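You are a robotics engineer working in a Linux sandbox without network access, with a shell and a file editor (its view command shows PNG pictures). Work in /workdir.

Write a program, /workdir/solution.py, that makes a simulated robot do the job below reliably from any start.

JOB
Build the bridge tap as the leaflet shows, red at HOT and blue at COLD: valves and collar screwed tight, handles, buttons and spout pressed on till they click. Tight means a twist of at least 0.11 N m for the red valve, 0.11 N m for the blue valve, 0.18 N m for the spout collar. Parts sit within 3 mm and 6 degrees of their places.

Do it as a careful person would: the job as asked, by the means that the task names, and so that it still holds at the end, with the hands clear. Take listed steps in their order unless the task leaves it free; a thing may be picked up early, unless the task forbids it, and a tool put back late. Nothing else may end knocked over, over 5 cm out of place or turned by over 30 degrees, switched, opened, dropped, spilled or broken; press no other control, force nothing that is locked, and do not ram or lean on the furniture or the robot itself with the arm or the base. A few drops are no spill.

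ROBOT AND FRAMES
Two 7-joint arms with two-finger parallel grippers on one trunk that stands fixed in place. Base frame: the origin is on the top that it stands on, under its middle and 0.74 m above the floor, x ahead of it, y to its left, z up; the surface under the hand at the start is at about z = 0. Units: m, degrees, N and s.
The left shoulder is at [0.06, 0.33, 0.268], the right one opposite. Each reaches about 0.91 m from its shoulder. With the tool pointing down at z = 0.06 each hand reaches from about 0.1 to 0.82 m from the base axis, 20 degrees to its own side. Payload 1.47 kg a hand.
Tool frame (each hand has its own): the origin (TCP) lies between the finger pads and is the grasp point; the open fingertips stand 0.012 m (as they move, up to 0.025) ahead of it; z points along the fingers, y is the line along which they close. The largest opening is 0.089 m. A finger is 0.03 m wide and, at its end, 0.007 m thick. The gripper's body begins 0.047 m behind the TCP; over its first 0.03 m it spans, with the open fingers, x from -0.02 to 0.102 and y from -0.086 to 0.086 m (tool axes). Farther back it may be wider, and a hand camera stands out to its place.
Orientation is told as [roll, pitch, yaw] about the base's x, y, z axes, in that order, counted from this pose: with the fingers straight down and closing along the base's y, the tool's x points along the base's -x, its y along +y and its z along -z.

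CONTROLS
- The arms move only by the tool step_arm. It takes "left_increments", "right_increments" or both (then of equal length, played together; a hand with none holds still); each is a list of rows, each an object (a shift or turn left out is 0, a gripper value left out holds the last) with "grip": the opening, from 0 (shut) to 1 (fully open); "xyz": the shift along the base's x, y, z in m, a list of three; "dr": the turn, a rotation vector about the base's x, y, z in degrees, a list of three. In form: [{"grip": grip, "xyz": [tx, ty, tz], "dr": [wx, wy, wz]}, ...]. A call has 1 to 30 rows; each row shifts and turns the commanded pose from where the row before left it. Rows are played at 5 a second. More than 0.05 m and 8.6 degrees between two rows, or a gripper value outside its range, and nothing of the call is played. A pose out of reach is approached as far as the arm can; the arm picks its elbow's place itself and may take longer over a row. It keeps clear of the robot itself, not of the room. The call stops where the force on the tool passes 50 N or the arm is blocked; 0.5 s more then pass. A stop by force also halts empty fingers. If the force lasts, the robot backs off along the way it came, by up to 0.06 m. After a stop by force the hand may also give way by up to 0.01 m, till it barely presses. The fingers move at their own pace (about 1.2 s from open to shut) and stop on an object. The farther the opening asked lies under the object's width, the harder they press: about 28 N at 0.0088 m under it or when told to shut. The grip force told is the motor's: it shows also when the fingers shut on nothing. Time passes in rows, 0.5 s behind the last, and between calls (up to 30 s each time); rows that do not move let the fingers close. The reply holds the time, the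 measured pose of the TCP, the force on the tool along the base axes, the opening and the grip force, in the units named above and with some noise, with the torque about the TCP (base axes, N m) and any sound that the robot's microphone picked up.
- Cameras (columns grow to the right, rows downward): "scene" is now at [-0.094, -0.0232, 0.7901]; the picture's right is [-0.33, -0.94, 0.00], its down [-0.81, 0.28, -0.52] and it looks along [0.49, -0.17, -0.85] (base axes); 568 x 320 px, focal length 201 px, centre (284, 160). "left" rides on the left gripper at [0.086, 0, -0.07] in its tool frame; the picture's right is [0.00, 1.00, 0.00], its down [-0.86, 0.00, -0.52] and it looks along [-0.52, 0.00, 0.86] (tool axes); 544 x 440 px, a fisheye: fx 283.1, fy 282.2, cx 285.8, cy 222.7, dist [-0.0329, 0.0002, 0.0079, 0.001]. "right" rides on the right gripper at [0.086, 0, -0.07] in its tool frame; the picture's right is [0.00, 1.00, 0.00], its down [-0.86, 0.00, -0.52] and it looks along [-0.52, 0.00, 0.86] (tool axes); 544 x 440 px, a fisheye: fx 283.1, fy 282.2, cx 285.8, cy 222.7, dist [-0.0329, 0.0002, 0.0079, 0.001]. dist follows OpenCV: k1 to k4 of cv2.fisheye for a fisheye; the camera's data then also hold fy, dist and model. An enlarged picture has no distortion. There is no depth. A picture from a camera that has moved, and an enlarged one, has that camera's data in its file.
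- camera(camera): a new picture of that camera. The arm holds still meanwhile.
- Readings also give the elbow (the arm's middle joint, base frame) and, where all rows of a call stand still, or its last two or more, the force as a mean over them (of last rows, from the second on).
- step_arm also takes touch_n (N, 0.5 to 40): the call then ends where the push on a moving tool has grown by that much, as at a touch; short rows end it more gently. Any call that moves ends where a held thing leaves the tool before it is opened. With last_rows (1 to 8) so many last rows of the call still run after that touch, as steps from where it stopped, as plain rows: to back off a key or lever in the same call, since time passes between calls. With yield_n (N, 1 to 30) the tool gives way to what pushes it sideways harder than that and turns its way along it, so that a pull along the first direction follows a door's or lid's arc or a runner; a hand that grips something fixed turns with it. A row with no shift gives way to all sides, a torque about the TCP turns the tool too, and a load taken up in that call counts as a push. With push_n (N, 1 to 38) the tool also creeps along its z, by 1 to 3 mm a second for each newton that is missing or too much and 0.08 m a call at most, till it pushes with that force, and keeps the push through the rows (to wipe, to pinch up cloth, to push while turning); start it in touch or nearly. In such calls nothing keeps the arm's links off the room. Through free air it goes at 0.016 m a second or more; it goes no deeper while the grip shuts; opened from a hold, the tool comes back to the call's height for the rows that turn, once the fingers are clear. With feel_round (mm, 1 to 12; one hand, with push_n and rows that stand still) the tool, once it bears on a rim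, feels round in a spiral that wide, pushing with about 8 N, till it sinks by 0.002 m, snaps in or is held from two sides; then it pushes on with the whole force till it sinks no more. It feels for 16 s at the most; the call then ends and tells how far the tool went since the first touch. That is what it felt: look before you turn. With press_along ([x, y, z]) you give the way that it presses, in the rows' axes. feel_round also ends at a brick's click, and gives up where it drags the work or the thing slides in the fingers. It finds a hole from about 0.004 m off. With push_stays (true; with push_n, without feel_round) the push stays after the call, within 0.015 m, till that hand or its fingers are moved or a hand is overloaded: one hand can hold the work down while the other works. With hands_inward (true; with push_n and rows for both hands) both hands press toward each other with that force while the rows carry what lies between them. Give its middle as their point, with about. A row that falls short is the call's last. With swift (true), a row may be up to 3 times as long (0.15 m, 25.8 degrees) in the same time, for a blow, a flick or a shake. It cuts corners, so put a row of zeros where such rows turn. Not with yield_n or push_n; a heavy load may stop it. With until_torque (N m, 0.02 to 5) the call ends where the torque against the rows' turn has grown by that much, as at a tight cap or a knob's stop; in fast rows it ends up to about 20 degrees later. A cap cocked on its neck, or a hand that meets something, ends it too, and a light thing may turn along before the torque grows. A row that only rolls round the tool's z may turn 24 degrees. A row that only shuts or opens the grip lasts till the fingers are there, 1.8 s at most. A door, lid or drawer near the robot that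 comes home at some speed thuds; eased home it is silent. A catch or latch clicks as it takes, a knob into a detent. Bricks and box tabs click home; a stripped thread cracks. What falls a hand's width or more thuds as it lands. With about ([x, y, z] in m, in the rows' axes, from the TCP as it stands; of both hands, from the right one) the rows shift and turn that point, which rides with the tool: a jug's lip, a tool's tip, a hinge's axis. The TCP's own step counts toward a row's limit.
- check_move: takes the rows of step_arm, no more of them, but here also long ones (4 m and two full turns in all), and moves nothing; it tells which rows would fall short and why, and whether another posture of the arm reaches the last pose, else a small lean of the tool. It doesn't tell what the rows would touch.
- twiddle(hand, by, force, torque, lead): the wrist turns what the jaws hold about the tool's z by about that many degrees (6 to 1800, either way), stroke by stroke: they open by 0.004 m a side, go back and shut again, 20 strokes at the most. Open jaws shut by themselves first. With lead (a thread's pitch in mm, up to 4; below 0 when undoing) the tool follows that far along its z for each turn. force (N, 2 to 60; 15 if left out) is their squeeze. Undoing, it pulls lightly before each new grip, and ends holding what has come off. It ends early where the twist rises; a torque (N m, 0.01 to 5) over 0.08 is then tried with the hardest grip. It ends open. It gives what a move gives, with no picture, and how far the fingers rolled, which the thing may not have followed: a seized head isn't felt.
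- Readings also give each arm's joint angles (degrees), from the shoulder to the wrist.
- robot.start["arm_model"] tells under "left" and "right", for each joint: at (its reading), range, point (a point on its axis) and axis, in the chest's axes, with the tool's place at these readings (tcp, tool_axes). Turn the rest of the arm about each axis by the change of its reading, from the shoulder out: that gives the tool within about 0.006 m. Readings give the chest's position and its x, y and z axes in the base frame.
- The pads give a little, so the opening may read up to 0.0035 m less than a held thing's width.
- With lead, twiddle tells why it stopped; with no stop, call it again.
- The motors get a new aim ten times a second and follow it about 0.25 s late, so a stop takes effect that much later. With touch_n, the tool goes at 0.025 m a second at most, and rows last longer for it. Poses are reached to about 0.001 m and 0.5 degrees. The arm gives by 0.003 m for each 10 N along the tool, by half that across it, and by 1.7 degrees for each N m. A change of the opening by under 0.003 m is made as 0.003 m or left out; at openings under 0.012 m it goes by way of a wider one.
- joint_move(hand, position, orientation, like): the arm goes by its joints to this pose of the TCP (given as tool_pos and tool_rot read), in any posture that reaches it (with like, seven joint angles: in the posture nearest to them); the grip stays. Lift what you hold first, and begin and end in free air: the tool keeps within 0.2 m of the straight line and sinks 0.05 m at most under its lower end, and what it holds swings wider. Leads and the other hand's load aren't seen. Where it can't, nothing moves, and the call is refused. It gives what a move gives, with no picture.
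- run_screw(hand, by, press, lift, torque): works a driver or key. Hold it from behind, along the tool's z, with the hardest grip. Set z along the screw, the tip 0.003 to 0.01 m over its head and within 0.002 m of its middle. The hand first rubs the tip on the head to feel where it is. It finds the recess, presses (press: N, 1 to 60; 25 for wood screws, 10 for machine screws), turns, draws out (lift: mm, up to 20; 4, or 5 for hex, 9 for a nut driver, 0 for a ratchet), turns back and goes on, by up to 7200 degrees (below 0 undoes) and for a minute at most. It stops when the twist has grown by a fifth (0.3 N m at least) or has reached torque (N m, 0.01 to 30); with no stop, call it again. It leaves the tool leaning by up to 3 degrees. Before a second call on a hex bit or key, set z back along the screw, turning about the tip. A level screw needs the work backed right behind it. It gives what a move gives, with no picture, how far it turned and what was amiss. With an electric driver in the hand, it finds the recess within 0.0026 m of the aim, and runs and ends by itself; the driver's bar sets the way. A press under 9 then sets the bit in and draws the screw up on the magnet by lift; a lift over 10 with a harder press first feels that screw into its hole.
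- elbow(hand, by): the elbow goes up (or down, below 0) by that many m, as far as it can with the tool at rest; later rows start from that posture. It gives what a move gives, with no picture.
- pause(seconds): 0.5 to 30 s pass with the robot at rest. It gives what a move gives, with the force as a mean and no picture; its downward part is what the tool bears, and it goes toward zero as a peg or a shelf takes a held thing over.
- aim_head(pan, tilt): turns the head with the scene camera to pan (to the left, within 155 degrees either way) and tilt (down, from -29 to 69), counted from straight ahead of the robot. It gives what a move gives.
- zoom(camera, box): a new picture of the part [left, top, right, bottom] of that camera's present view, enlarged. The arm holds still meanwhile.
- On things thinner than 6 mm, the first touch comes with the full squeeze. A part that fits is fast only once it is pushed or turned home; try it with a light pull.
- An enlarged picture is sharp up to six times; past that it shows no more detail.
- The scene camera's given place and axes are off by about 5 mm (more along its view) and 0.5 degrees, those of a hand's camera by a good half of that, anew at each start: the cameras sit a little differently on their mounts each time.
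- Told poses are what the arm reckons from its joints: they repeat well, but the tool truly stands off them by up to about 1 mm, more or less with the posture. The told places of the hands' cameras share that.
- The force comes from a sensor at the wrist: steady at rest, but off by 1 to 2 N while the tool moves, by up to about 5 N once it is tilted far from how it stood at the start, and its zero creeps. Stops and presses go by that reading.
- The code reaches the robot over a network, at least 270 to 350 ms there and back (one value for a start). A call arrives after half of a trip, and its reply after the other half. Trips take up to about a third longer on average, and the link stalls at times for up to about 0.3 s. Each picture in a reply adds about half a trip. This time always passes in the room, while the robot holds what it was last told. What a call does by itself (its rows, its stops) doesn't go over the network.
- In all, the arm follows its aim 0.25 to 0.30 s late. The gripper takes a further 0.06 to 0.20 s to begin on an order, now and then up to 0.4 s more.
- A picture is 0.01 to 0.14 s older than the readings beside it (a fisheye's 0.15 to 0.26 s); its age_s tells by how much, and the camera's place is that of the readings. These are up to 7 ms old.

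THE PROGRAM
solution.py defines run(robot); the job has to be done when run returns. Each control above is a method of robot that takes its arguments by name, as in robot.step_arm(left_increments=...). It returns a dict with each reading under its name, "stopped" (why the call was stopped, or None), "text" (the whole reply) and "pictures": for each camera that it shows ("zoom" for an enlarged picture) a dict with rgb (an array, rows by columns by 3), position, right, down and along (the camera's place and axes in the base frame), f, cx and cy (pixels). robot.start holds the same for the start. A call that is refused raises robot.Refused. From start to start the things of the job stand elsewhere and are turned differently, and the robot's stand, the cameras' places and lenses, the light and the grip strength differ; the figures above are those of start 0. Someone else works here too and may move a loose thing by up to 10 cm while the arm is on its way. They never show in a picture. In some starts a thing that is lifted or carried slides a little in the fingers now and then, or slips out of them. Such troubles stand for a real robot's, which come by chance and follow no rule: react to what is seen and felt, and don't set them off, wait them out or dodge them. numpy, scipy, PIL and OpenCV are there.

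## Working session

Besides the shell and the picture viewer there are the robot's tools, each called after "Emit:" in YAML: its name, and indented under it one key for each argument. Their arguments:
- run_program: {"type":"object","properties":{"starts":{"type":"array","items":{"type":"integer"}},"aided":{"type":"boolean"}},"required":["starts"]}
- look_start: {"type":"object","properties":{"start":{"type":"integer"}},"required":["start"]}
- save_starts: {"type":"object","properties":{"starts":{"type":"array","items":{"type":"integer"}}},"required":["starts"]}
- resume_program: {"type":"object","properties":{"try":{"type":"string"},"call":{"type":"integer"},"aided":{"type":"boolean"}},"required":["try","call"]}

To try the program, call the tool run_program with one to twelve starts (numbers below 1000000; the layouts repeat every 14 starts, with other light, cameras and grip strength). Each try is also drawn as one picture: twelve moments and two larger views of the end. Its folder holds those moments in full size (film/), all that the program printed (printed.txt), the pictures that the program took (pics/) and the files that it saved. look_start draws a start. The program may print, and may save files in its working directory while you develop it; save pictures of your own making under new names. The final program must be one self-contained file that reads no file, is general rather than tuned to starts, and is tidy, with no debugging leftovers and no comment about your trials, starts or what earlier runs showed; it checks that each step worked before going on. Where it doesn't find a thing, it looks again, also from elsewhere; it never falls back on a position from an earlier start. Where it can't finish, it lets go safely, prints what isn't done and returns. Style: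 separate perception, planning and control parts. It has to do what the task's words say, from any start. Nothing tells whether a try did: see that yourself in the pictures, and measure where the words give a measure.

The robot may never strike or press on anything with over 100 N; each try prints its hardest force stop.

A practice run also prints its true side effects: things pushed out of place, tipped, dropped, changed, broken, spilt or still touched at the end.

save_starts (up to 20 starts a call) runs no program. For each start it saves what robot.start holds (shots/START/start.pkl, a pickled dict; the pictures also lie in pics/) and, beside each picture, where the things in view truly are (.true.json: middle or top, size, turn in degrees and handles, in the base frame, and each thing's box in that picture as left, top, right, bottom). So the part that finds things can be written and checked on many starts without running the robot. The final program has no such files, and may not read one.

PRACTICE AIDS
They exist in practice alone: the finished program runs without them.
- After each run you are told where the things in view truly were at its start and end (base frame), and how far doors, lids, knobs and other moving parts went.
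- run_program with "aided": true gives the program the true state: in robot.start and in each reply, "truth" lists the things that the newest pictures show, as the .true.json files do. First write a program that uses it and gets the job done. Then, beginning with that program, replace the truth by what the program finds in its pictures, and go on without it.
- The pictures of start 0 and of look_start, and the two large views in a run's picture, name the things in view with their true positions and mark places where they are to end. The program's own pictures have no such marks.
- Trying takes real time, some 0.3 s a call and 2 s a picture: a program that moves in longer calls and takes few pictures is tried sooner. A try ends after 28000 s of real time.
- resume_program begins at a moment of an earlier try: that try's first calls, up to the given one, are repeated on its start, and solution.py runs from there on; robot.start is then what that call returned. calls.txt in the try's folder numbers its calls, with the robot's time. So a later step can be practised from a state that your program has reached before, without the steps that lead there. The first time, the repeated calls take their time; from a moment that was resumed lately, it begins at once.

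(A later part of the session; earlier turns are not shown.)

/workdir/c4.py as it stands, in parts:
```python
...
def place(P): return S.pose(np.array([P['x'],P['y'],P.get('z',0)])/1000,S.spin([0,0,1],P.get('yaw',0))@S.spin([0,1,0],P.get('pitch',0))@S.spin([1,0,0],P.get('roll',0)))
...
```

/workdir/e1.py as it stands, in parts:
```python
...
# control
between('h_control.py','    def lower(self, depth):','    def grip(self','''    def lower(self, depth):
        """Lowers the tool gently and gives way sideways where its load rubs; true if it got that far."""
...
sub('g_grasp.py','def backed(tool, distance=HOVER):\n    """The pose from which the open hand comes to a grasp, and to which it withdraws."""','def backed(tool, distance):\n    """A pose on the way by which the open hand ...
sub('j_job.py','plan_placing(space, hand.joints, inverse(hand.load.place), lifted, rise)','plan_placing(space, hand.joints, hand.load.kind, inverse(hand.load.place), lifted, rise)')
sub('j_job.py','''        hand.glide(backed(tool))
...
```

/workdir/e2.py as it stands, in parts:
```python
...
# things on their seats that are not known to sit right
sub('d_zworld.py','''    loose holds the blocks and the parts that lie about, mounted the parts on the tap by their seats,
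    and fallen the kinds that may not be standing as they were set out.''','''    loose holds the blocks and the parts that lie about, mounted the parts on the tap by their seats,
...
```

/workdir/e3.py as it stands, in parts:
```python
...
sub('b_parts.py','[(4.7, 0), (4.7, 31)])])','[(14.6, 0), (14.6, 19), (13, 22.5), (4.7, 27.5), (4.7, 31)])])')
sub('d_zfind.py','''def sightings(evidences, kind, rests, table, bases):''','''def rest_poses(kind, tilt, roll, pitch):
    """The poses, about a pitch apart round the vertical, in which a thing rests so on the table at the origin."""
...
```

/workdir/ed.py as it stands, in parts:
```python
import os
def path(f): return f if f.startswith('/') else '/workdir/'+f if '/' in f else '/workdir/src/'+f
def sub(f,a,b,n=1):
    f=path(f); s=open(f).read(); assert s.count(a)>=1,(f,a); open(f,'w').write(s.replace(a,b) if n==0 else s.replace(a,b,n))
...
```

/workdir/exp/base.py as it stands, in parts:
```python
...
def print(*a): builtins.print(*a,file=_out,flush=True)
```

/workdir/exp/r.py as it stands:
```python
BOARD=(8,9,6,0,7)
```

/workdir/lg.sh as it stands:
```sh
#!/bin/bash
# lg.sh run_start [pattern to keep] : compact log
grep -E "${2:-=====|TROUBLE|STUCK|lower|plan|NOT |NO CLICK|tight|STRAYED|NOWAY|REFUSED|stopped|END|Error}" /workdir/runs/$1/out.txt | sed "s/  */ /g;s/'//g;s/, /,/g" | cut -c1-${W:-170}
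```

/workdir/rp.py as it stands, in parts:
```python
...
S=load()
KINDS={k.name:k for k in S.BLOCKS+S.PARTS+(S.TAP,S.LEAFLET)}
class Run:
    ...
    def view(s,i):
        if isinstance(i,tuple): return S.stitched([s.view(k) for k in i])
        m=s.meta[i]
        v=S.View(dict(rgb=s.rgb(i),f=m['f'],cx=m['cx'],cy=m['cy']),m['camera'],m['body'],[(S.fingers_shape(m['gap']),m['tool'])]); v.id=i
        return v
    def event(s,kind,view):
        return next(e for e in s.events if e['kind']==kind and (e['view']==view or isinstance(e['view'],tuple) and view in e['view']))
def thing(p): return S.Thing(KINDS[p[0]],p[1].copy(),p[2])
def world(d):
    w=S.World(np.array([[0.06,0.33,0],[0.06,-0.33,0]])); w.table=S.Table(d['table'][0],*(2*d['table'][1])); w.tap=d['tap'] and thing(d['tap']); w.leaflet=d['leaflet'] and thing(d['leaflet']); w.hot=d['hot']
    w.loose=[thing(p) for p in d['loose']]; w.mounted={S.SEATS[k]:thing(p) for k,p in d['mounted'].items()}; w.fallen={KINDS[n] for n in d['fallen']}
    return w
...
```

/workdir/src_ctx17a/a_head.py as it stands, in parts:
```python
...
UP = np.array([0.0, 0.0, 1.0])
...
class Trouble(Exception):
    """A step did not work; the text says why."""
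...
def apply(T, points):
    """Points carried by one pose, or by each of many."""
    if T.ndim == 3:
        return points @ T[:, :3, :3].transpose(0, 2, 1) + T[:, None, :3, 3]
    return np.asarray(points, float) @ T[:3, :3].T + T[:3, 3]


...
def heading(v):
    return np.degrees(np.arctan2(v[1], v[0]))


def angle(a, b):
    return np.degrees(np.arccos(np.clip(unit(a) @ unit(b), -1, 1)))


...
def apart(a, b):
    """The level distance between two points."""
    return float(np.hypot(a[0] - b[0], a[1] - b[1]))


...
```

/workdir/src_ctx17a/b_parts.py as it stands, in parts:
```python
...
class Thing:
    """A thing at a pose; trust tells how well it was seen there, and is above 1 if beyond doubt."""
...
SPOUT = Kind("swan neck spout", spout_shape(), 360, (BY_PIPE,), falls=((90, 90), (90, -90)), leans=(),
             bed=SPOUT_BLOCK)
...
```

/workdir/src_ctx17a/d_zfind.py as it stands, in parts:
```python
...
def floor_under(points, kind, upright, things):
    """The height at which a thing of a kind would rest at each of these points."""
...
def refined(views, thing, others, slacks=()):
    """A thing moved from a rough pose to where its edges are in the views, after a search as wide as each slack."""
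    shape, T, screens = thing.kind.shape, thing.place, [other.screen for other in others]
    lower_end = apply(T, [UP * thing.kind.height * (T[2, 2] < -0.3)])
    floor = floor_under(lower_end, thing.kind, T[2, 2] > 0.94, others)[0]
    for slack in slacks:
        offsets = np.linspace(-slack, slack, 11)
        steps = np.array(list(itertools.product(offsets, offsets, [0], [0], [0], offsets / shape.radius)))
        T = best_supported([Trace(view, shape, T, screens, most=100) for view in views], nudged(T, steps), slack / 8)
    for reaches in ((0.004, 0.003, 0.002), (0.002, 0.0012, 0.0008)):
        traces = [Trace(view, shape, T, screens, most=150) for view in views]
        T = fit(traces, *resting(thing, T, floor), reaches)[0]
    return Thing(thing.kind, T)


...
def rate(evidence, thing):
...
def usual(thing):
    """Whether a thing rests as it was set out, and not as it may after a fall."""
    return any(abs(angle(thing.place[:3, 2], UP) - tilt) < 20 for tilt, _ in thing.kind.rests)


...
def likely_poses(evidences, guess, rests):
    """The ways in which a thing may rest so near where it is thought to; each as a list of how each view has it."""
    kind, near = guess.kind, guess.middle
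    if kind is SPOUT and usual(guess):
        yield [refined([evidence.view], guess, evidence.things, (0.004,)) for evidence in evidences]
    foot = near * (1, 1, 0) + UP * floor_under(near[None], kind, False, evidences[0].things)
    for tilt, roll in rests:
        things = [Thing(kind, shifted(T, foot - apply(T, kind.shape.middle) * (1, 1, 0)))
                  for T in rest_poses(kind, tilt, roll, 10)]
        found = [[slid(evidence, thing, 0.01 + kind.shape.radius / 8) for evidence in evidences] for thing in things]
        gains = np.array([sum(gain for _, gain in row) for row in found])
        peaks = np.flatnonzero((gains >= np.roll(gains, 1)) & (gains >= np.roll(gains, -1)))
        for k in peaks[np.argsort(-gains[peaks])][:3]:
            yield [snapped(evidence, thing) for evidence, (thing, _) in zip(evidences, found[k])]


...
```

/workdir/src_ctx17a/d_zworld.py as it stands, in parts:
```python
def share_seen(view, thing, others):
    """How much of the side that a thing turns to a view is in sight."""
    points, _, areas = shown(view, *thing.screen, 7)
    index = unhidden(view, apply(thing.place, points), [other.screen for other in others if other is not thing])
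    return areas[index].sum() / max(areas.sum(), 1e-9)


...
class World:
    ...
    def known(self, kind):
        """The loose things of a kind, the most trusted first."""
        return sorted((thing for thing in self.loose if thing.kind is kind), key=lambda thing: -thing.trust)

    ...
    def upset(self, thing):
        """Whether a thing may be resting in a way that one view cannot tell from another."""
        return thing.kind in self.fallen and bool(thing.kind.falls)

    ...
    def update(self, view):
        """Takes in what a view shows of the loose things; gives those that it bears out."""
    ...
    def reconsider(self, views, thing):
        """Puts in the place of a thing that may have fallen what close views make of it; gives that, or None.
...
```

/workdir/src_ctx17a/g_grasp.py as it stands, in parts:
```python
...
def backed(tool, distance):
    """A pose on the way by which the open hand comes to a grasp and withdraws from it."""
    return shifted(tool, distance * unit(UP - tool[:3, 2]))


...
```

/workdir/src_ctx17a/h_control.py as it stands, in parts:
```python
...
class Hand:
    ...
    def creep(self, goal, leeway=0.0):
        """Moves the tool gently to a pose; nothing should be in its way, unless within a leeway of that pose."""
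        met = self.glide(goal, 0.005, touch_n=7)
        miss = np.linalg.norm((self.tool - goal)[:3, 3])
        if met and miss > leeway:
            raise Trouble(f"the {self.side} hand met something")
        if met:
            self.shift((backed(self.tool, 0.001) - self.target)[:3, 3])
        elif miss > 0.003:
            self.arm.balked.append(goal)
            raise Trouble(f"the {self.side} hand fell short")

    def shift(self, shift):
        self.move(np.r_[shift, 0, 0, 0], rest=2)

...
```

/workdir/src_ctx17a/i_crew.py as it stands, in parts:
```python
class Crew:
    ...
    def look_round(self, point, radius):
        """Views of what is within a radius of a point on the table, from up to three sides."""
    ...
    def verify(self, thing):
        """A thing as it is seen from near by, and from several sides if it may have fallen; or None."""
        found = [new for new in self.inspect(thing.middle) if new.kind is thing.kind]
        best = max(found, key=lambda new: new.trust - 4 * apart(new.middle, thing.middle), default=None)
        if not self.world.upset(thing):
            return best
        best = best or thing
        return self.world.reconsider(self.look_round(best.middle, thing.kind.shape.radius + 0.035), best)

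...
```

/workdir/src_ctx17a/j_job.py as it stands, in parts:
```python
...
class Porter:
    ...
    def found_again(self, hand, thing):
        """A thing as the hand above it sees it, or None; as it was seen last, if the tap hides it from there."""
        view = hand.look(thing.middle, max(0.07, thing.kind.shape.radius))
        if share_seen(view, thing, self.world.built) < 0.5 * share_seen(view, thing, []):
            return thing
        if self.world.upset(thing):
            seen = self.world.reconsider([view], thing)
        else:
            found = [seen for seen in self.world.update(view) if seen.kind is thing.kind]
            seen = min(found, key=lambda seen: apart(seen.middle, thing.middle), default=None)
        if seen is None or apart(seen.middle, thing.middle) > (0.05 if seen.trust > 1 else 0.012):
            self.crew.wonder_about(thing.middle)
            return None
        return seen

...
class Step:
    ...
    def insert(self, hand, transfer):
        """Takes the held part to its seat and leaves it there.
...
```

```bash
cd /workdir && cat > /tmp/e.py <<'E'
import sys; sys.path.insert(0,'/workdir')
from ed import *
sub('d_zfind.py','''    lower_end = apply(T, [UP * thing.kind.height * (T[2, 2] < -0.3)])
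    floor = floor_under(lower_end, thing.kind, T[2, 2] > 0.94, others)[0]
''','''    bearing = shape.middle if abs(T[2, 2]) < 0.3 else UP * thing.kind.height * (T[2, 2] < 0)
    floor = floor_under(apply(T, [bearing]), thing.kind, T[2, 2] > 0.94, others)[0]
''')
sub('j_job.py','''        if self.world.upset(thing):
            seen = self.world.reconsider([view], thing)
        else:
            found = [seen for seen in self.world.update(view) if seen.kind is thing.kind]
            seen = min(found, key=lambda seen: apart(seen.middle, thing.middle), default=None)
''','''        found = [] if self.world.upset(thing) else [seen for seen in self.world.update(view) if seen.kind is thing.kind]
        if thing in self.world.loose:
            seen = self.world.reconsider([view], thing)
        else:
            seen = min(found, key=lambda seen: apart(seen.middle, thing.middle), default=None)
''')
sub('h_control.py','''        miss = np.linalg.norm((self.tool - goal)[:3, 3])
        if met and miss > leeway:
            raise Trouble(f"the {self.side} hand met something")
        if met:
            self.shift((backed(self.tool, 0.001) - self.target)[:3, 3])
        elif miss > 0.003:
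            self.arm.balked.append(goal)
            raise Trouble(f"the {self.side} hand fell short")
''','''        if np.linalg.norm((self.tool - goal)[:3, 3]) > (leeway if met else 0.003):
            self.arm.balked.append(goal)
            raise Trouble(f"the {self.side} hand " + ("met something" if met else "fell short"))
        if met:
            self.shift((backed(self.tool, 0.001) - self.target)[:3, 3])
''')
E
python3 /tmp/e.py; cat > t87.py <<'E'
from rp import *
r=Run(sys.argv[1]); kind=KINDS[sys.argv[2]]
for i in map(int,sys.argv[3:]):
    e=r.event('update',i); w=world(e['world']); v=r.view(e['view'])
    won=w.update(v)
    print(i,[(round(S.angle(t.place[:3,2],S.UP)),(t.middle*1000).round(1),round(t.trust,2)) for t in won if t.kind is kind])
E
export OMP_NUM_THREADS=1 OPENBLAS_NUM_THREADS=1; nproc; python3 t87.py 066_start0 "red valve" 89 90 91 92 104 106 107 109 110; grep -n "Thing(\|world.loose\|self.loose" src/j_job.py src/i_crew.py
```

```text
1
89 [(90, array([ 382.3, -305.8,   41.6]), np.float64(1.6))]
90 [(116, array([ 385.6, -302.7,   47. ]), np.float64(0.41))]
91 [(90, array([ 383.1, -304. ,   41.6]), np.float64(1.61))]
92 [(116, array([ 385.3, -303.1,   47. ]), np.float64(0.43))]
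104 [(90, array([ 384.7, -306.5,   41.6]), np.float64(1.66))]
106 [(90, array([ 383.3, -303.8,   41.6]), np.float64(1.6))]
107 [(89, array([ 383.8, -303.3,   41.8]), np.float64(1.62))]
109 [(90, array([ 383.1, -306.5,   41.6]), np.float64(1.6))]
110 [(116, array([ 385.3, -304.8,   47.1]), np.float64(0.42))]
src/j_job.py:51:        if thing in self.world.loose:
src/j_job.py:80:        hand.load = Thing(thing.kind, place)
src/j_job.py:92:        thing, share = in_fingers(view, Thing(held.kind, tool @ hand.load.place), tool)
src/j_job.py:94:            hand.load = Thing(held.kind, inverse(tool) @ thing.place)
src/j_job.py:119:        self.world.loose.append(Thing(thing.kind, thing.place, 1.0))
src/j_job.py:250:                     and any(transfer.cost < 6 for _, transfer in self.to_seat(Thing(kind, T), False)))
src/j_job.py:346:        meant = Thing(kind, world.seat_pose(seat, height))
src/j_job.py:360:            self.world.mounted[self.seat], self.world.unsure = Thing(self.kind, place), []
src/j_job.py:402:        self.world.loose.append(thing)
src/i_crew.py:167:            hints = self.hints + [thing.middle for thing in world.loose if thing.kind is kind.bed or thing.trust < 1]
```

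```bash
cd /workdir && cat > t88.py <<'E'
from rp import *
r=Run(sys.argv[1]); kind=KINDS[sys.argv[2]]
old=S.refined
def ref(views,th,others,slacks=()):
    new=old(views,th,others,slacks)
    if th.kind is kind:
        print('   ',round(S.angle(th.place[:3,2],S.UP)),round(S.heading(th.place[:3,2])),(th.middle*1000).round(1),'->',round(S.angle(new.place[:3,2],S.UP)),(new.middle*1000).round(1),{k:round(float(x),2) for k,x in vars(S.rate(EV[0],new)).items()},'%.1f'%(S.rate(EV[0],new).merit*1e6))
    return new
S.refined=ref
ow=S.winners; EV=[0]
def win(ev,g):
    EV[0]=ev
    print('  guesses',[(round(S.angle(t.place[:3,2],S.UP)),(t.middle*1000).round().tolist(),'%.0f'%(a*1e6)) for a,t in g if t.kind is kind and S.apart(t.middle,(0.383,-0.304))<0.02]); return ow(ev,g)
S.winners=win
for i in map(int,sys.argv[3:]):
    e=r.event('update',i); w=world(e['world']); v=r.view(e['view'])
    print([(round(S.angle(t.place[:3,2],S.UP)),round(t.trust,2),round(S.share_seen(v,t,w.things),2)) for t in w.known(kind)])
    won=w.update(v)
    print(i,[(round(S.angle(t.place[:3,2],S.UP)),(t.middle*1000).round(1),round(t.trust,2)) for t in won if t.kind is kind])
E
export OMP_NUM_THREADS=1 OPENBLAS_NUM_THREADS=1; python3 t88.py 066_start0 "red valve" 90 92
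```

```text
[(116, np.float64(0.41), np.float64(1.0))]
  guesses []
  guesses [(116, [385.0, -304.0, 47.0], 'inf'), (90, [376.0, -313.0, 42.0], '173'), (0, [378.0, -310.0, 62.0], '132')]
    116 -156 [ 385.4 -302.2   47.1] -> 116 [ 385.6 -302.7   47. ] {'seen': 1.0, 'colour': 0.62, 'edges': 0.41, 'clear': 1.0, 'news': 0.15, 'area': 0.0} 20.9
    116 -152 [ 385.4 -304.3   47.1] -> 116 [ 385.  -302.9   47.2] {'seen': 1.0, 'colour': 0.64, 'edges': 0.39, 'clear': 1.0, 'news': 0.15, 'area': 0.0} 18.6
    90 59 [ 377.  -308.9   41.5] -> 90 [ 377.3 -308.9   41.6] {'seen': 0.8, 'colour': 0.52, 'edges': 0.24, 'clear': 0.91, 'news': 0.27, 'area': 0.0} 8.6
    0 0 [ 379.8 -310.3   62.5] -> 0 [ 380.1 -310.5   62.5] {'seen': 1.0, 'colour': 0.51, 'edges': 0.2, 'clear': 0.91, 'news': 0.24, 'area': 0.0} 3.9
90 [(116, array([ 385.6, -302.7,   47. ]), np.float64(0.41))]
[(116, np.float64(0.39), np.float64(1.0))]
  guesses []
  guesses [(116, [386.0, -303.0, 47.0], 'inf'), (90, [376.0, -313.0, 42.0], '171'), (0, [381.0, -307.0, 62.0], '120')]
    116 -159 [ 386.4 -302.3   47.3] -> 116 [ 385.3 -303.1   47. ] {'seen': 1.0, 'colour': 0.61, 'edges': 0.43, 'clear': 1.0, 'news': 0.14, 'area': 0.0} 21.0
    116 -154 [ 385.7 -303.    47.3] -> 115 [ 385.3 -303.1   46.9] {'seen': 1.0, 'colour': 0.61, 'edges': 0.42, 'clear': 1.0, 'news': 0.14, 'area': 0.0} 20.0
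    90 64 [ 377.  -309.7   41.5] -> 90 [ 377.5 -309.7   41.6] {'seen': 0.78, 'colour': 0.51, 'edges': 0.21, 'clear': 0.87, 'news': 0.24, 'area': 0.0} 5.7
92 [(116, array([ 385.3, -303.1,   47. ]), np.float64(0.43))]
```

```bash
cd /workdir && cat > t89.py <<'E'
from rp import *
import time
r=Run(sys.argv[1]); kind=KINDS[sys.argv[2]]
for spec in sys.argv[3:]:
    ids=list(map(int,spec.split(',')))
    e=r.event('update',ids[0]); w=world(e['world']); vs=[r.view(i) for i in ids]
    th=w.known(kind)[0]; t=time.time()
    new=w.reconsider(vs,th)
    print(ids,round(S.angle(th.place[:3,2],S.UP)),'->',new and (round(S.angle(new.place[:3,2],S.UP)),round(S.heading(new.place[:3,2])),(new.middle*1000).round(1)),'%.1fs'%(time.time()-t))
    for i in (90,92,93,105,108):
        e=r.event('update',i); w=world(e['world']); w.loose=[t for t in w.loose if t.kind is not kind]+[S.Thing(kind,new.place.copy(),1.5)]
        won=w.update(r.view(i)); print('   ',i,[(round(S.angle(t.place[:3,2],S.UP)),(t.middle*1000).round(1),round(t.trust,2)) for t in won if t.kind is kind],len(w.known(kind)))
E
export OMP_NUM_THREADS=1 OPENBLAS_NUM_THREADS=1; python3 t89.py 066_start0 "red valve" 90,92,93 92,105
```

```text
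[90, 92, 93] 116 -> (90, -151, array([ 383.2, -304.1,   41.5])) 7.9s
    90 [(89, array([ 382.4, -303.4,   41.8]), np.float64(1.61))] 1
    92 [(89, array([ 382.9, -303.6,   41.7]), np.float64(1.63))] 1
    93 [(91, array([ 384.3, -305. ,   41.5]), np.float64(1.7))] 1
    105 [(90, array([ 382.4, -305.4,   41.5]), np.float64(0.48))] 1
    108 [(91, array([ 384.3, -305.2,   41.5]), np.float64(1.71))] 1
[92, 105] 116 -> (64, -148, array([ 385. , -303.5,   51.4])) 4.7s
    90 [] 0
    92 [] 0
    93 [] 0
    105 [] 0
    108 [(91, array([ 384.3, -305.2,   41.5]), np.float64(1.71))] 1
```

```bash
cd /workdir && cat > /tmp/e.py <<'E'
import sys; sys.path.insert(0,'/workdir')
from ed import *
sub('d_zfind.py','''    if kind is SPOUT and usual(guess):
        yield''','''    if kind.bed:
        yield''')
sub('d_zworld.py','''        """Whether a thing may be resting in a way that one view cannot tell from another."""
        return thing.kind in self.fallen and bool(thing.kind.falls)''','''        """Whether a thing may be resting in a way that one view cannot tell from another, or has left in doubt."""
        return thing.kind in self.fallen and (bool(thing.kind.falls) or thing.trust < 1)''')
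sub('i_crew.py','''        if not self.world.upset(thing):
            return best
        best = best or thing
        return self.world.reconsider(self.look_round(best.middle, thing.kind.shape.radius + 0.035), best)''','''        thing = best or thing
        if not self.world.upset(thing):
            return best
        return self.world.reconsider(self.look_round(thing.middle, thing.kind.shape.radius + 0.035), thing)''')
E
python3 /tmp/e.py; export OMP_NUM_THREADS=1 OPENBLAS_NUM_THREADS=1; python3 t89.py 066_start0 "red valve" 90,92,93 90,105,108 | grep -v "^   "; echo "BOARD=(0,1,4,0,1,2)" > exp/r.py; ./mk.sh exp/debug.py exp/board.py exp/r.py
```

```text
[90, 92, 93] 116 -> (90, -151, array([ 383.2, -304.1,   41.5])) 8.8s
[90, 105, 108] 116 -> (90, -151, array([ 383.1, -304.8,   41.5])) 8.1s
```

Emit:
run_program:
  starts: [0,1,5,3]
  aided: true

```text
start 0: the program ran to its end; ended at 1123 s after 476 calls; force stops 0; side effects: none; picture: runs/067_start0/film.png
truly, at the start (base frame, m): valve shroud middle [0.413, -0.673, 0.016], turned -138.0 degrees; valve shroud middle [0.315, -0.503, 0.016], turned 49.0 degrees; nylon bush middle [0.271, -0.341, 0.013], turned -16.0 degrees; red valve middle [0.173, -0.208, 0.012], turned -105.0 degrees; cross handle middle [0.067, -0.176, 0.011], turned -37.0 degrees; red index button middle [0.294, -0.117, 0.008], turned -53.0 degrees; blue valve middle [0.138, -0.073, 0.012], turned -141.0 degrees; cross handle middle [0.125, 0.043, 0.011], turned -45.0 degrees; blue index button middle [0.303, -0.062, 0.008], turned 56.0 degrees; spout collar middle [0.413, -0.165, 0.013], turned -97.0 degrees; swan neck spout middle [0.719, -0.425, 0.092], turned 45.0 degrees; leaflet middle [0.534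, -0.062, 0.133], turned -47.0 degrees; valve block middle [0.141, -0.141, 0.01], turned -45.0 degrees; spout block middle [0.703, -0.41, 0.02], turned 45.0 degrees
truly, at the end (base frame, m): valve shroud middle [0.413, -0.673, 0.016], turned -138.0 degrees; valve shroud middle [0.348, -0.345, 0.046], turned -21.0 degrees; nylon bush middle [0.271, -0.341, 0.013], turned -16.0 degrees; red valve middle [0.453, -0.247, 0.012], turned 91.0 degrees; cross handle middle [0.067, -0.176, 0.011], turned -37.0 degrees; red index button middle [0.294, -0.117, 0.008], turned -53.0 degrees; blue valve middle [0.294, -0.266, 0.044], turned -39.0 degrees; cross handle middle [0.1, 0.096, 0.011], turned -45.0 degrees; blue index button middle [0.303, -0.062, 0.008], turned 56.0 degrees; spout collar middle [0.413, -0.165, 0.013], turned -97.0 degrees; swan neck spout middle [0.719, -0.425, 0.092], turned 45.0 degrees

start 1: the program ran to its end; ended at 561 s after 268 calls; force stops 0; side effects: none; picture: runs/067_start1/film.png
truly, at the start (base frame, m): valve shroud middle [0.108, -0.185, 0.016], turned 39.0 degrees; valve shroud middle [0.371, -0.097, 0.016], turned 42.0 degrees; nylon bush middle [0.535, -0.325, 0.013], turned 41.0 degrees; red valve middle [0.113, 0.092, 0.012], turned -107.0 degrees; cross handle middle [0.226, 0.371, 0.011], turned -83.0 degrees; red index button middle [0.299, 0.042, 0.008], turned -1.0 degrees; blue valve middle [0.115, 0.192, 0.012], turned -179.0 degrees; cross handle middle [0.379, 0.111, 0.011], turned 74.0 degrees; blue index button middle [0.291, 0.095, 0.008], turned -177.0 degrees; spout collar middle [0.305, -0.199, 0.013], turned 147.0 degrees; swan neck spout middle [0.219, -0.471, 0.092],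 turned -35.0 degrees; leaflet middle [0.573, 0.011, 0.133], turned -81.0 degrees; spout block middle [0.231, -0.453, 0.02], turned -35.0 degrees; valve block middle [0.2, 0.2, 0.01], turned -90.0 degrees
truly, at the end (base frame, m): valve shroud middle [0.108, -0.185, 0.016], turned 39.0 degrees; valve shroud middle [0.409, 0.007, 0.019], turned -119.0 degrees; nylon bush middle [0.535, -0.325, 0.013], turned 41.0 degrees; red valve middle [0.416, -0.206, 0.012], turned -45.0 degrees; cross handle middle [0.226, 0.371, 0.011], turned -83.0 degrees; red index button middle [0.299, 0.042, 0.008], turned -1.0 degrees; blue valve middle [0.347, -0.021, 0.012], turned -72.0 degrees; cross handle middle [0.395, 0.075, 0.011], turned 45.0 degrees; blue index button middle [0.291, 0.095, 0.008], turned -177.0 degrees; spout collar middle [0.305, -0.199, 0.013], turned 147.0 degrees; swan neck spout middle [0.219, -0.471, 0.092], turned -35.0 degrees; spout block middle [0.231, -0.453, 0.02], turned -35.0 degrees
CRASH                         ~~~~~~~~~^^^
  File "solution.py", line 2527, in park
    self.travel(hand, self.berths[hand])
    ~~~~~~~~~~~^^^^^^^^^^^^^^^^^^^^^^^^^
  File "solution.py", line 2515, in travel
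    raise NoWay(f"the {hand.side} arm found no way")
<run_path>.NoWay: the left arm found no way

start 5: the program ran to its end; ended at 1079 s after 443 calls; force stops 0; side effects: none; picture: runs/067_start5/film.png
truly, at the start (base frame, m): valve shroud middle [0.006, -0.539, 0.016], turned -163.0 degrees; valve shroud middle [0.056, -0.176, 0.016], turned 7.0 degrees; nylon bush middle [0.389, -0.366, 0.013], turned 46.0 degrees; red valve middle [0.212, 0.037, 0.041], turned -95.0 degrees; cross handle middle [0.095, 0.207, 0.011], turned 19.0 degrees; red index button middle [0.28, 0.078, 0.008], turned -87.0 degrees; blue valve middle [0.127, 0.092, 0.012], turned 116.0 degrees; cross handle middle [0.457, 0.145, 0.011], turned 69.0 degrees; blue index button middle [0.406, 0.072, 0.008], turned -68.0 degrees; spout collar middle [0.292, -0.344, 0.013], turned -136.0 degrees; swan neck spout middle [0.262, -0.579, 0.092], turned -21.0 degrees; spout block middle [0.27, -0.558, 0.02], turned -21.0 degrees; leaflet middle [0.548, -0.243, 0.133], turned -93.0 degrees; valve block middle [0.214, 0.065, 0.01], turned -95.0 degrees
truly, at the end (base frame, m): valve shroud middle [0.257, -0.107, 0.046], turned -83.0 degrees; valve shroud middle [0.056, -0.176, 0.016], turned 7.0 degrees; nylon bush middle [0.389, -0.366, 0.013], turned 46.0 degrees; red valve middle [0.375, -0.261, 0.012], turned 88.0 degrees; cross handle middle [0.336, 0.034, 0.011], turned 45.0 degrees; red index button middle [0.28, 0.078, 0.008], turned -87.0 degrees; blue valve middle [0.395, -0.026, 0.012], turned 90.0 degrees; cross handle middle [0.457, 0.145, 0.011], turned 69.0 degrees; blue index button middle [0.406, 0.072, 0.008], turned -68.0 degrees; spout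 collar middle [0.292, -0.344, 0.013], turned -136.0 degrees; swan neck spout middle [0.262, -0.579, 0.092], turned -21.0 degrees; spout block middle [0.27, -0.558, 0.02], turned -21.0 degrees

start 3: the program ran to its end; ended at 995 s after 401 calls; force stops 0; side effects: none; picture: runs/067_start3/film.png
truly, at the start (base frame, m): valve shroud middle [0.39, -0.142, 0.016], turned -138.0 degrees; valve shroud middle [0.599, -0.341, 0.016], turned 57.0 degrees; nylon bush middle [0.421, -0.445, 0.013], turned -55.0 degrees; red valve middle [0.223, -0.179, 0.012], turned 111.0 degrees; cross handle middle [0.028, -0.208, 0.011], turned 84.0 degrees; red index button middle [0.314, -0.072, 0.008], turned -61.0 degrees; blue valve middle [0.141, -0.056, 0.012], turned 37.0 degrees; cross handle middle [0.171, 0.032, 0.011], turned 55.0 degrees; blue index button middle [0.213, -0.066, 0.008], turned 149.0 degrees; spout collar middle [0.52, -0.412, 0.013], turned -120.0 degrees; swan neck spout middle [0.618, -0.562, 0.092], turned 23.0 degrees; leaflet middle [0.575, -0.031, 0.133], turned -28.0 degrees; valve block middle [0.133, -0.108, 0.01], turned -32.0 degrees
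truly, at the end (base frame, m):
```

```bash
cd /workdir; for s in 0 1 5 3; do echo "== $s"; W=170 ./lg.sh 067_start$s "=====|TROUBLE|NOT THERE|NOT AS|BOARD|GIVE|SETUP|INJECT|LOCATED|NOWAY|NO PLAN|SWEEP|END" | head -70; done
```

```text
== 0
 87.8 ===== red valve at HOT
 177.4 INJECT board [367.8 -278.7 63.3] 0.004
 211.8 LOCATED tilt 90 truth ([355.0 -308.0 42.0],[-0.5 0.0 0.3],90)
 285.6 LOCATED tilt 89 truth ([355.0 -308.0 42.0],[-0.5 0.4 0.3],90)
 285.6 NO PLAN [355.5 -308.4 41.7] 33.7s
 325.4 SWEEP right push lean 60 [17.5 30.3 0.0]
 356.0 LOCATED tilt 90 truth ([364.0 -286.0 42.0],[0.3 2.2 0.3],90)
 399.7 TROUBLE the right hand met something [_run,fetch,pick,creep] call 167
 417.9 LOCATED tilt 92 truth ([364.0 -286.0 42.0],[0.6 -0.6 0.4],90)
 485.4 OFF THE BOARD red valve
 485.4 ===== blue valve at COLD
 547.9 INJECT board [371.7 -284.6 50.7] 0.004
 559.4 LOCATED tilt 89 truth ([375.0 -280.0 42.0],[0.2 0.9 0.2],90)
 569.0 SWEEP left push lean 30 [-26.8 -26.9 -0.0]
 589.8 INJECT pushed under
 606.7 LOCATED tilt 90 truth ([350.0 -292.0 42.0],[-0.2 1.9 0.2],90)
 606.7 NO PLAN [350.2 -293.9 41.8] 30.3s
 657.1 SWEEP right push lean 75 [12.0 20.8 0.0]
 684.4 LOCATED tilt 92 truth ([361.0 -279.0 42.0],[0.7 -0.4 0.4],90)
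 711.4 TROUBLE the right hand met something [_run,fetch,pick,creep] call 290
 729.0 LOCATED tilt 90 truth ([361.0 -279.0 42.0],[0.3 2.4 0.4],90)
 759.0 TROUBLE the left hand met something [_run,fetch,pick,creep] call 311
 770.6 GIVE UP blue valve
 770.6 ===== cross handle at HOT
 801.6 SETUP the cross handle did not come between the fingers as it should
 801.6 TROUBLE the cross handle did not come between the fingers as it should [_run,fetch,pick] call 331
 808.0 ===== red valve at HOT
 816.8 LOCATED tilt 90 truth ([452.0 -247.0 12.0],[-1.3 0.9 -0.0],90)
 854.1 SETUP no spot
 854.1 TROUBLE no spot [_run] call 356
 877.6 ===== blue valve at COLD
 888.3 LOCATED tilt 89 truth ([361.0 -279.0 42.0],[-0.7 2.2 0.2],90)
 969.8 INJECT board [342.0 -253.9 83.2] 0.025
1012.4 SETUP the blue valve was not found
1012.4 TROUBLE the blue valve was not found [_run,locate] call 425
1023.9 ===== valve shroud at HOT
1081.2 INJECT board [333.4 -343.5 70.2] 0.025
1107.0 LOCATED tilt 0 truth ([413.0 -673.0 16.0],[0.7 2.0 0.5],0)
1107.0 SETUP fell off
1122.5 END troubles 0 MB [307,267] cpu 372
== 1
 56.2 ===== red valve at HOT
 140.2 INJECT board [258.9 -56.2 83.7] 0.025
 169.1 LOCATED tilt 90 truth ([425.0 -187.0 12.0],[1.3 -0.2 -0.0],90)
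 169.1 SETUP fell off
 169.1 ===== blue valve at COLD
 232.6 INJECT board [256.8 7.2 83.6] 0.025
 245.9 LOCATED tilt 91 truth ([349.0 -5.0 12.0],[-0.2 0.0 0.0],90)
 245.9 SETUP fell off
 245.9 ===== cross handle at HOT
 275.5 SETUP no spot
 275.5 TROUBLE no spot [_run] call 136
 307.0 ===== red valve at HOT
 315.1 LOCATED tilt 90 truth ([425.0 -187.0 12.0],[0.1 0.7 -0.0],90)
 350.7 SETUP no spot
 350.7 TROUBLE no spot [_run] call 170
 374.4 ===== blue valve at COLD
 384.9 LOCATED tilt 92 truth ([349.0 -5.0 12.0],[1.3 -0.1 0.1],90)
 439.4 INJECT board [265.1 9.6 62.9] 0.004
 456.9 LOCATED tilt 90 truth ([346.0 -26.0 12.0],[0.3 0.1 -0.0],90)
 456.9 SETUP fell off
 456.9 ===== valve shroud at HOT
 513.0 INJECT board [262.8 -40.2 109.7] 0.004
 560.1 LOCATED tilt 0 truth ([108.0 -185.0 16.0],[-0.2 0.3 0.5],0)
 560.1 SETUP fell off
 560.1 NOWAY [ 78. 44. 45. 86. -57. 86. 136.] [-50. -15. 0. 105. 0. 88. 0.] 20.3s [0.0081 0.03 ]
 560.1 NOWAY [ 78. 44. 45. 86. -57. 86. 136.] [-50. -15. 0. 105. 0. 88. 0.] 17.6s [0.0081 0.03 ]
 560.1 END troubles 0 MB [311,269] cpu 182
== 5
 54.3 ===== red valve at HOT
 156.6 INJECT board [266.1 -143.7 66.7] 0.004
 170.6 LOCATED tilt 0 truth ([267.0 -143.0 63.0],[0.5 0.0 0.5],0)
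 181.2 SWEEP right push lean 30 [-35.7 0.0 -0.0]
 202.0 INJECT pushed under
 215.7 LOCATED tilt 92 truth ([251.0 -199.0 42.0],[0.6 -0.1 0.5],90)
 215.7 NO PLAN [250.4 -198.9 41.5] 38.1s
 265.0 SWEEP left push lean 60 [20.8 -12.0 0.0]
 288.8 LOCATED tilt 90 truth ([256.0 -202.0 42.0],[0.9 0.9 0.3],90)
 288.8 NO PLAN [255.1 -202.9 41.7] 37.7s
 326.6 SWEEP left push lean 45 [11.3 -6.5 0.0]
 355.2 LOCATED tilt 90 truth ([256.0 -202.0 42.0],[-0.0 0.2 0.3],90)
 355.2 NO PLAN [256.0 -202.2 41.7] 37.3s
 392.0 SWEEP left top lean 40 [35.0 0.0 0.0]
 415.9 LOCATED tilt 92 truth ([266.0 -203.0 42.0],[-0.4 -0.5 0.4],90)
 459.0 OFF THE BOARD red valve
 459.0 ===== blue valve at COLD
 502.8 SETUP no spot
 502.8 TROUBLE no spot [_run] call 200
 528.0 ===== cross handle at HOT
 559.3 SETUP no spot
 559.3 TROUBLE no spot [_run] call 230
 592.7 ===== red valve at HOT
 601.0 LOCATED tilt 90 truth ([375.0 -225.0 12.0],[1.7 0.3 -0.0],90)
 622.0 SETUP the red valve slipped out of the fingers
 622.0 TROUBLE the red valve slipped out of the fingers [_run,fetch,pick,glide,move,play,checked] call 260
 625.8 ===== blue valve at COLD
 636.8 LOCATED tilt 91 truth ([376.0 -24.0 12.0],[0.5 0.6 0.0],90)
 689.5 INJECT board [266.4 -98.8 83.7] 0.025
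 704.4 LOCATED tilt 90 truth ([254.0 -138.0 42.0],[-0.6 0.7 0.2],90)
 714.8 SWEEP left push lean 45 [-23.8 0.0 -0.0]
 734.8 INJECT pushed under
 765.0 LOCATED tilt 91 truth ([241.0 -138.0 42.0],[-0.3 0.3 0.4],90)
 765.0 NO PLAN [241.3 -138.3 41.6] 36.6s
 822.0 SWEEP right push lean 75 [30.3 -17.5 0.0]
 867.0 LOCATED tilt 91 truth ([277.0 -148.0 42.0],[0.9 -0.7 0.5],90)
 913.7 OFF THE BOARD blue valve
 913.7 ===== valve shroud at HOT
 989.1 INJECT board [260.9 -98.8 59.5] 0.004
1001.7 NOWAY [ 56. 8. -2. 111. 26. 81. -134.] [152. 18. -30. 101. -17. 80. 127.] 22.2s [0.03 0.0087]
1033.6 NOWAY [-67. -15. -2. 105. -1. 88. 0.] [137. -13. 8. 134. -16. 85. 149.] 24.4s [0.03 0.03]
1065.6 LOCATED tilt 0 truth ([56.0 -176.0 16.0],[0.1 -0.5 0.5],0)
1065.6 SETUP fell off
1079.2 END troubles 0 MB [322,221] cpu 514
== 3
 82.2 ===== red valve at HOT
 133.0 SETUP no spot
 133.0 TROUBLE no spot [_run] call 66
 170.6 ===== blue valve at COLD
 256.6 INJECT board [319.8 -318.7 98.1] 0.012
 298.0 SETUP the blue valve was not found
 298.0 TROUBLE the blue valve was not found [_run,locate] call 148
 311.9 ===== cross handle at HOT
 372.6 INJECT board [326.5 -245.0 97.5] 0.045
 387.9 NOWAY [ 60. -12. -0. 138. 39. 52. -99.] [148. 51. -46. 77. 5. 75. 109.] 33.8s [0.03 0.0097]
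 447.7 LOCATED tilt 0 truth ([28.0 -208.0 11.0],[0.6 0.2 0.0],0)
 447.7 SETUP fell off
 447.7 ===== red valve at HOT
 464.8 LOCATED tilt 89 truth ([473.0 -213.0 12.0],[0.2 1.2 -0.2],90)
 519.2 INJECT board [316.4 -235.5 104.1] 0.045
 534.9 LOCATED tilt 92 truth ([411.0 -243.0 12.0],[1.2 0.9 -0.0],90)
 534.9 SETUP fell off
 534.9 ===== blue valve at COLD
 556.1 LOCATED tilt 91 truth ([290.0 -270.0 42.0],[0.1 -0.1 0.5],90)
 556.1 NO PLAN [289.9 -269.9 41.5] 38.2s
 604.8 NOT THERE
 644.8 LOCATED tilt 92 truth ([290.0 -270.0 42.0],[0.6 0.4 0.5],90)
 644.8 NO PLAN [289.4 -270.4 41.5] 30.4s
 694.5 SWEEP left push lean 60 [-20.8 -12.0 0.0]
 715.2 LOCATED tilt 89 truth ([283.0 -275.0 42.0],[0.2 -0.3 0.4],90)
 715.2 NO PLAN [282.8 -274.7 41.6] 31.0s
 763.1 SWEEP right top lean 40 [-24.7 -24.7 0.0]
 794.5 LOCATED tilt 89 truth ([273.0 -276.0 42.0],[1.2 1.0 0.3],90)
 860.4 INJECT board [275.8 -274.7 103.5] 0.045
 894.0 LOCATED tilt 90 truth ([168.0 -413.0 12.0],[0.6 0.8 -0.0],90)
 894.0 SETUP fell off
 894.0 ===== valve shroud at HOT
 955.6 INJECT board [369.8 -281.6 105.3] 0.012
 978.5 LOCATED tilt 0 truth None
 978.5 SETUP fell off
 994.5 END troubles 0 MB [312,161] cpu 365
```

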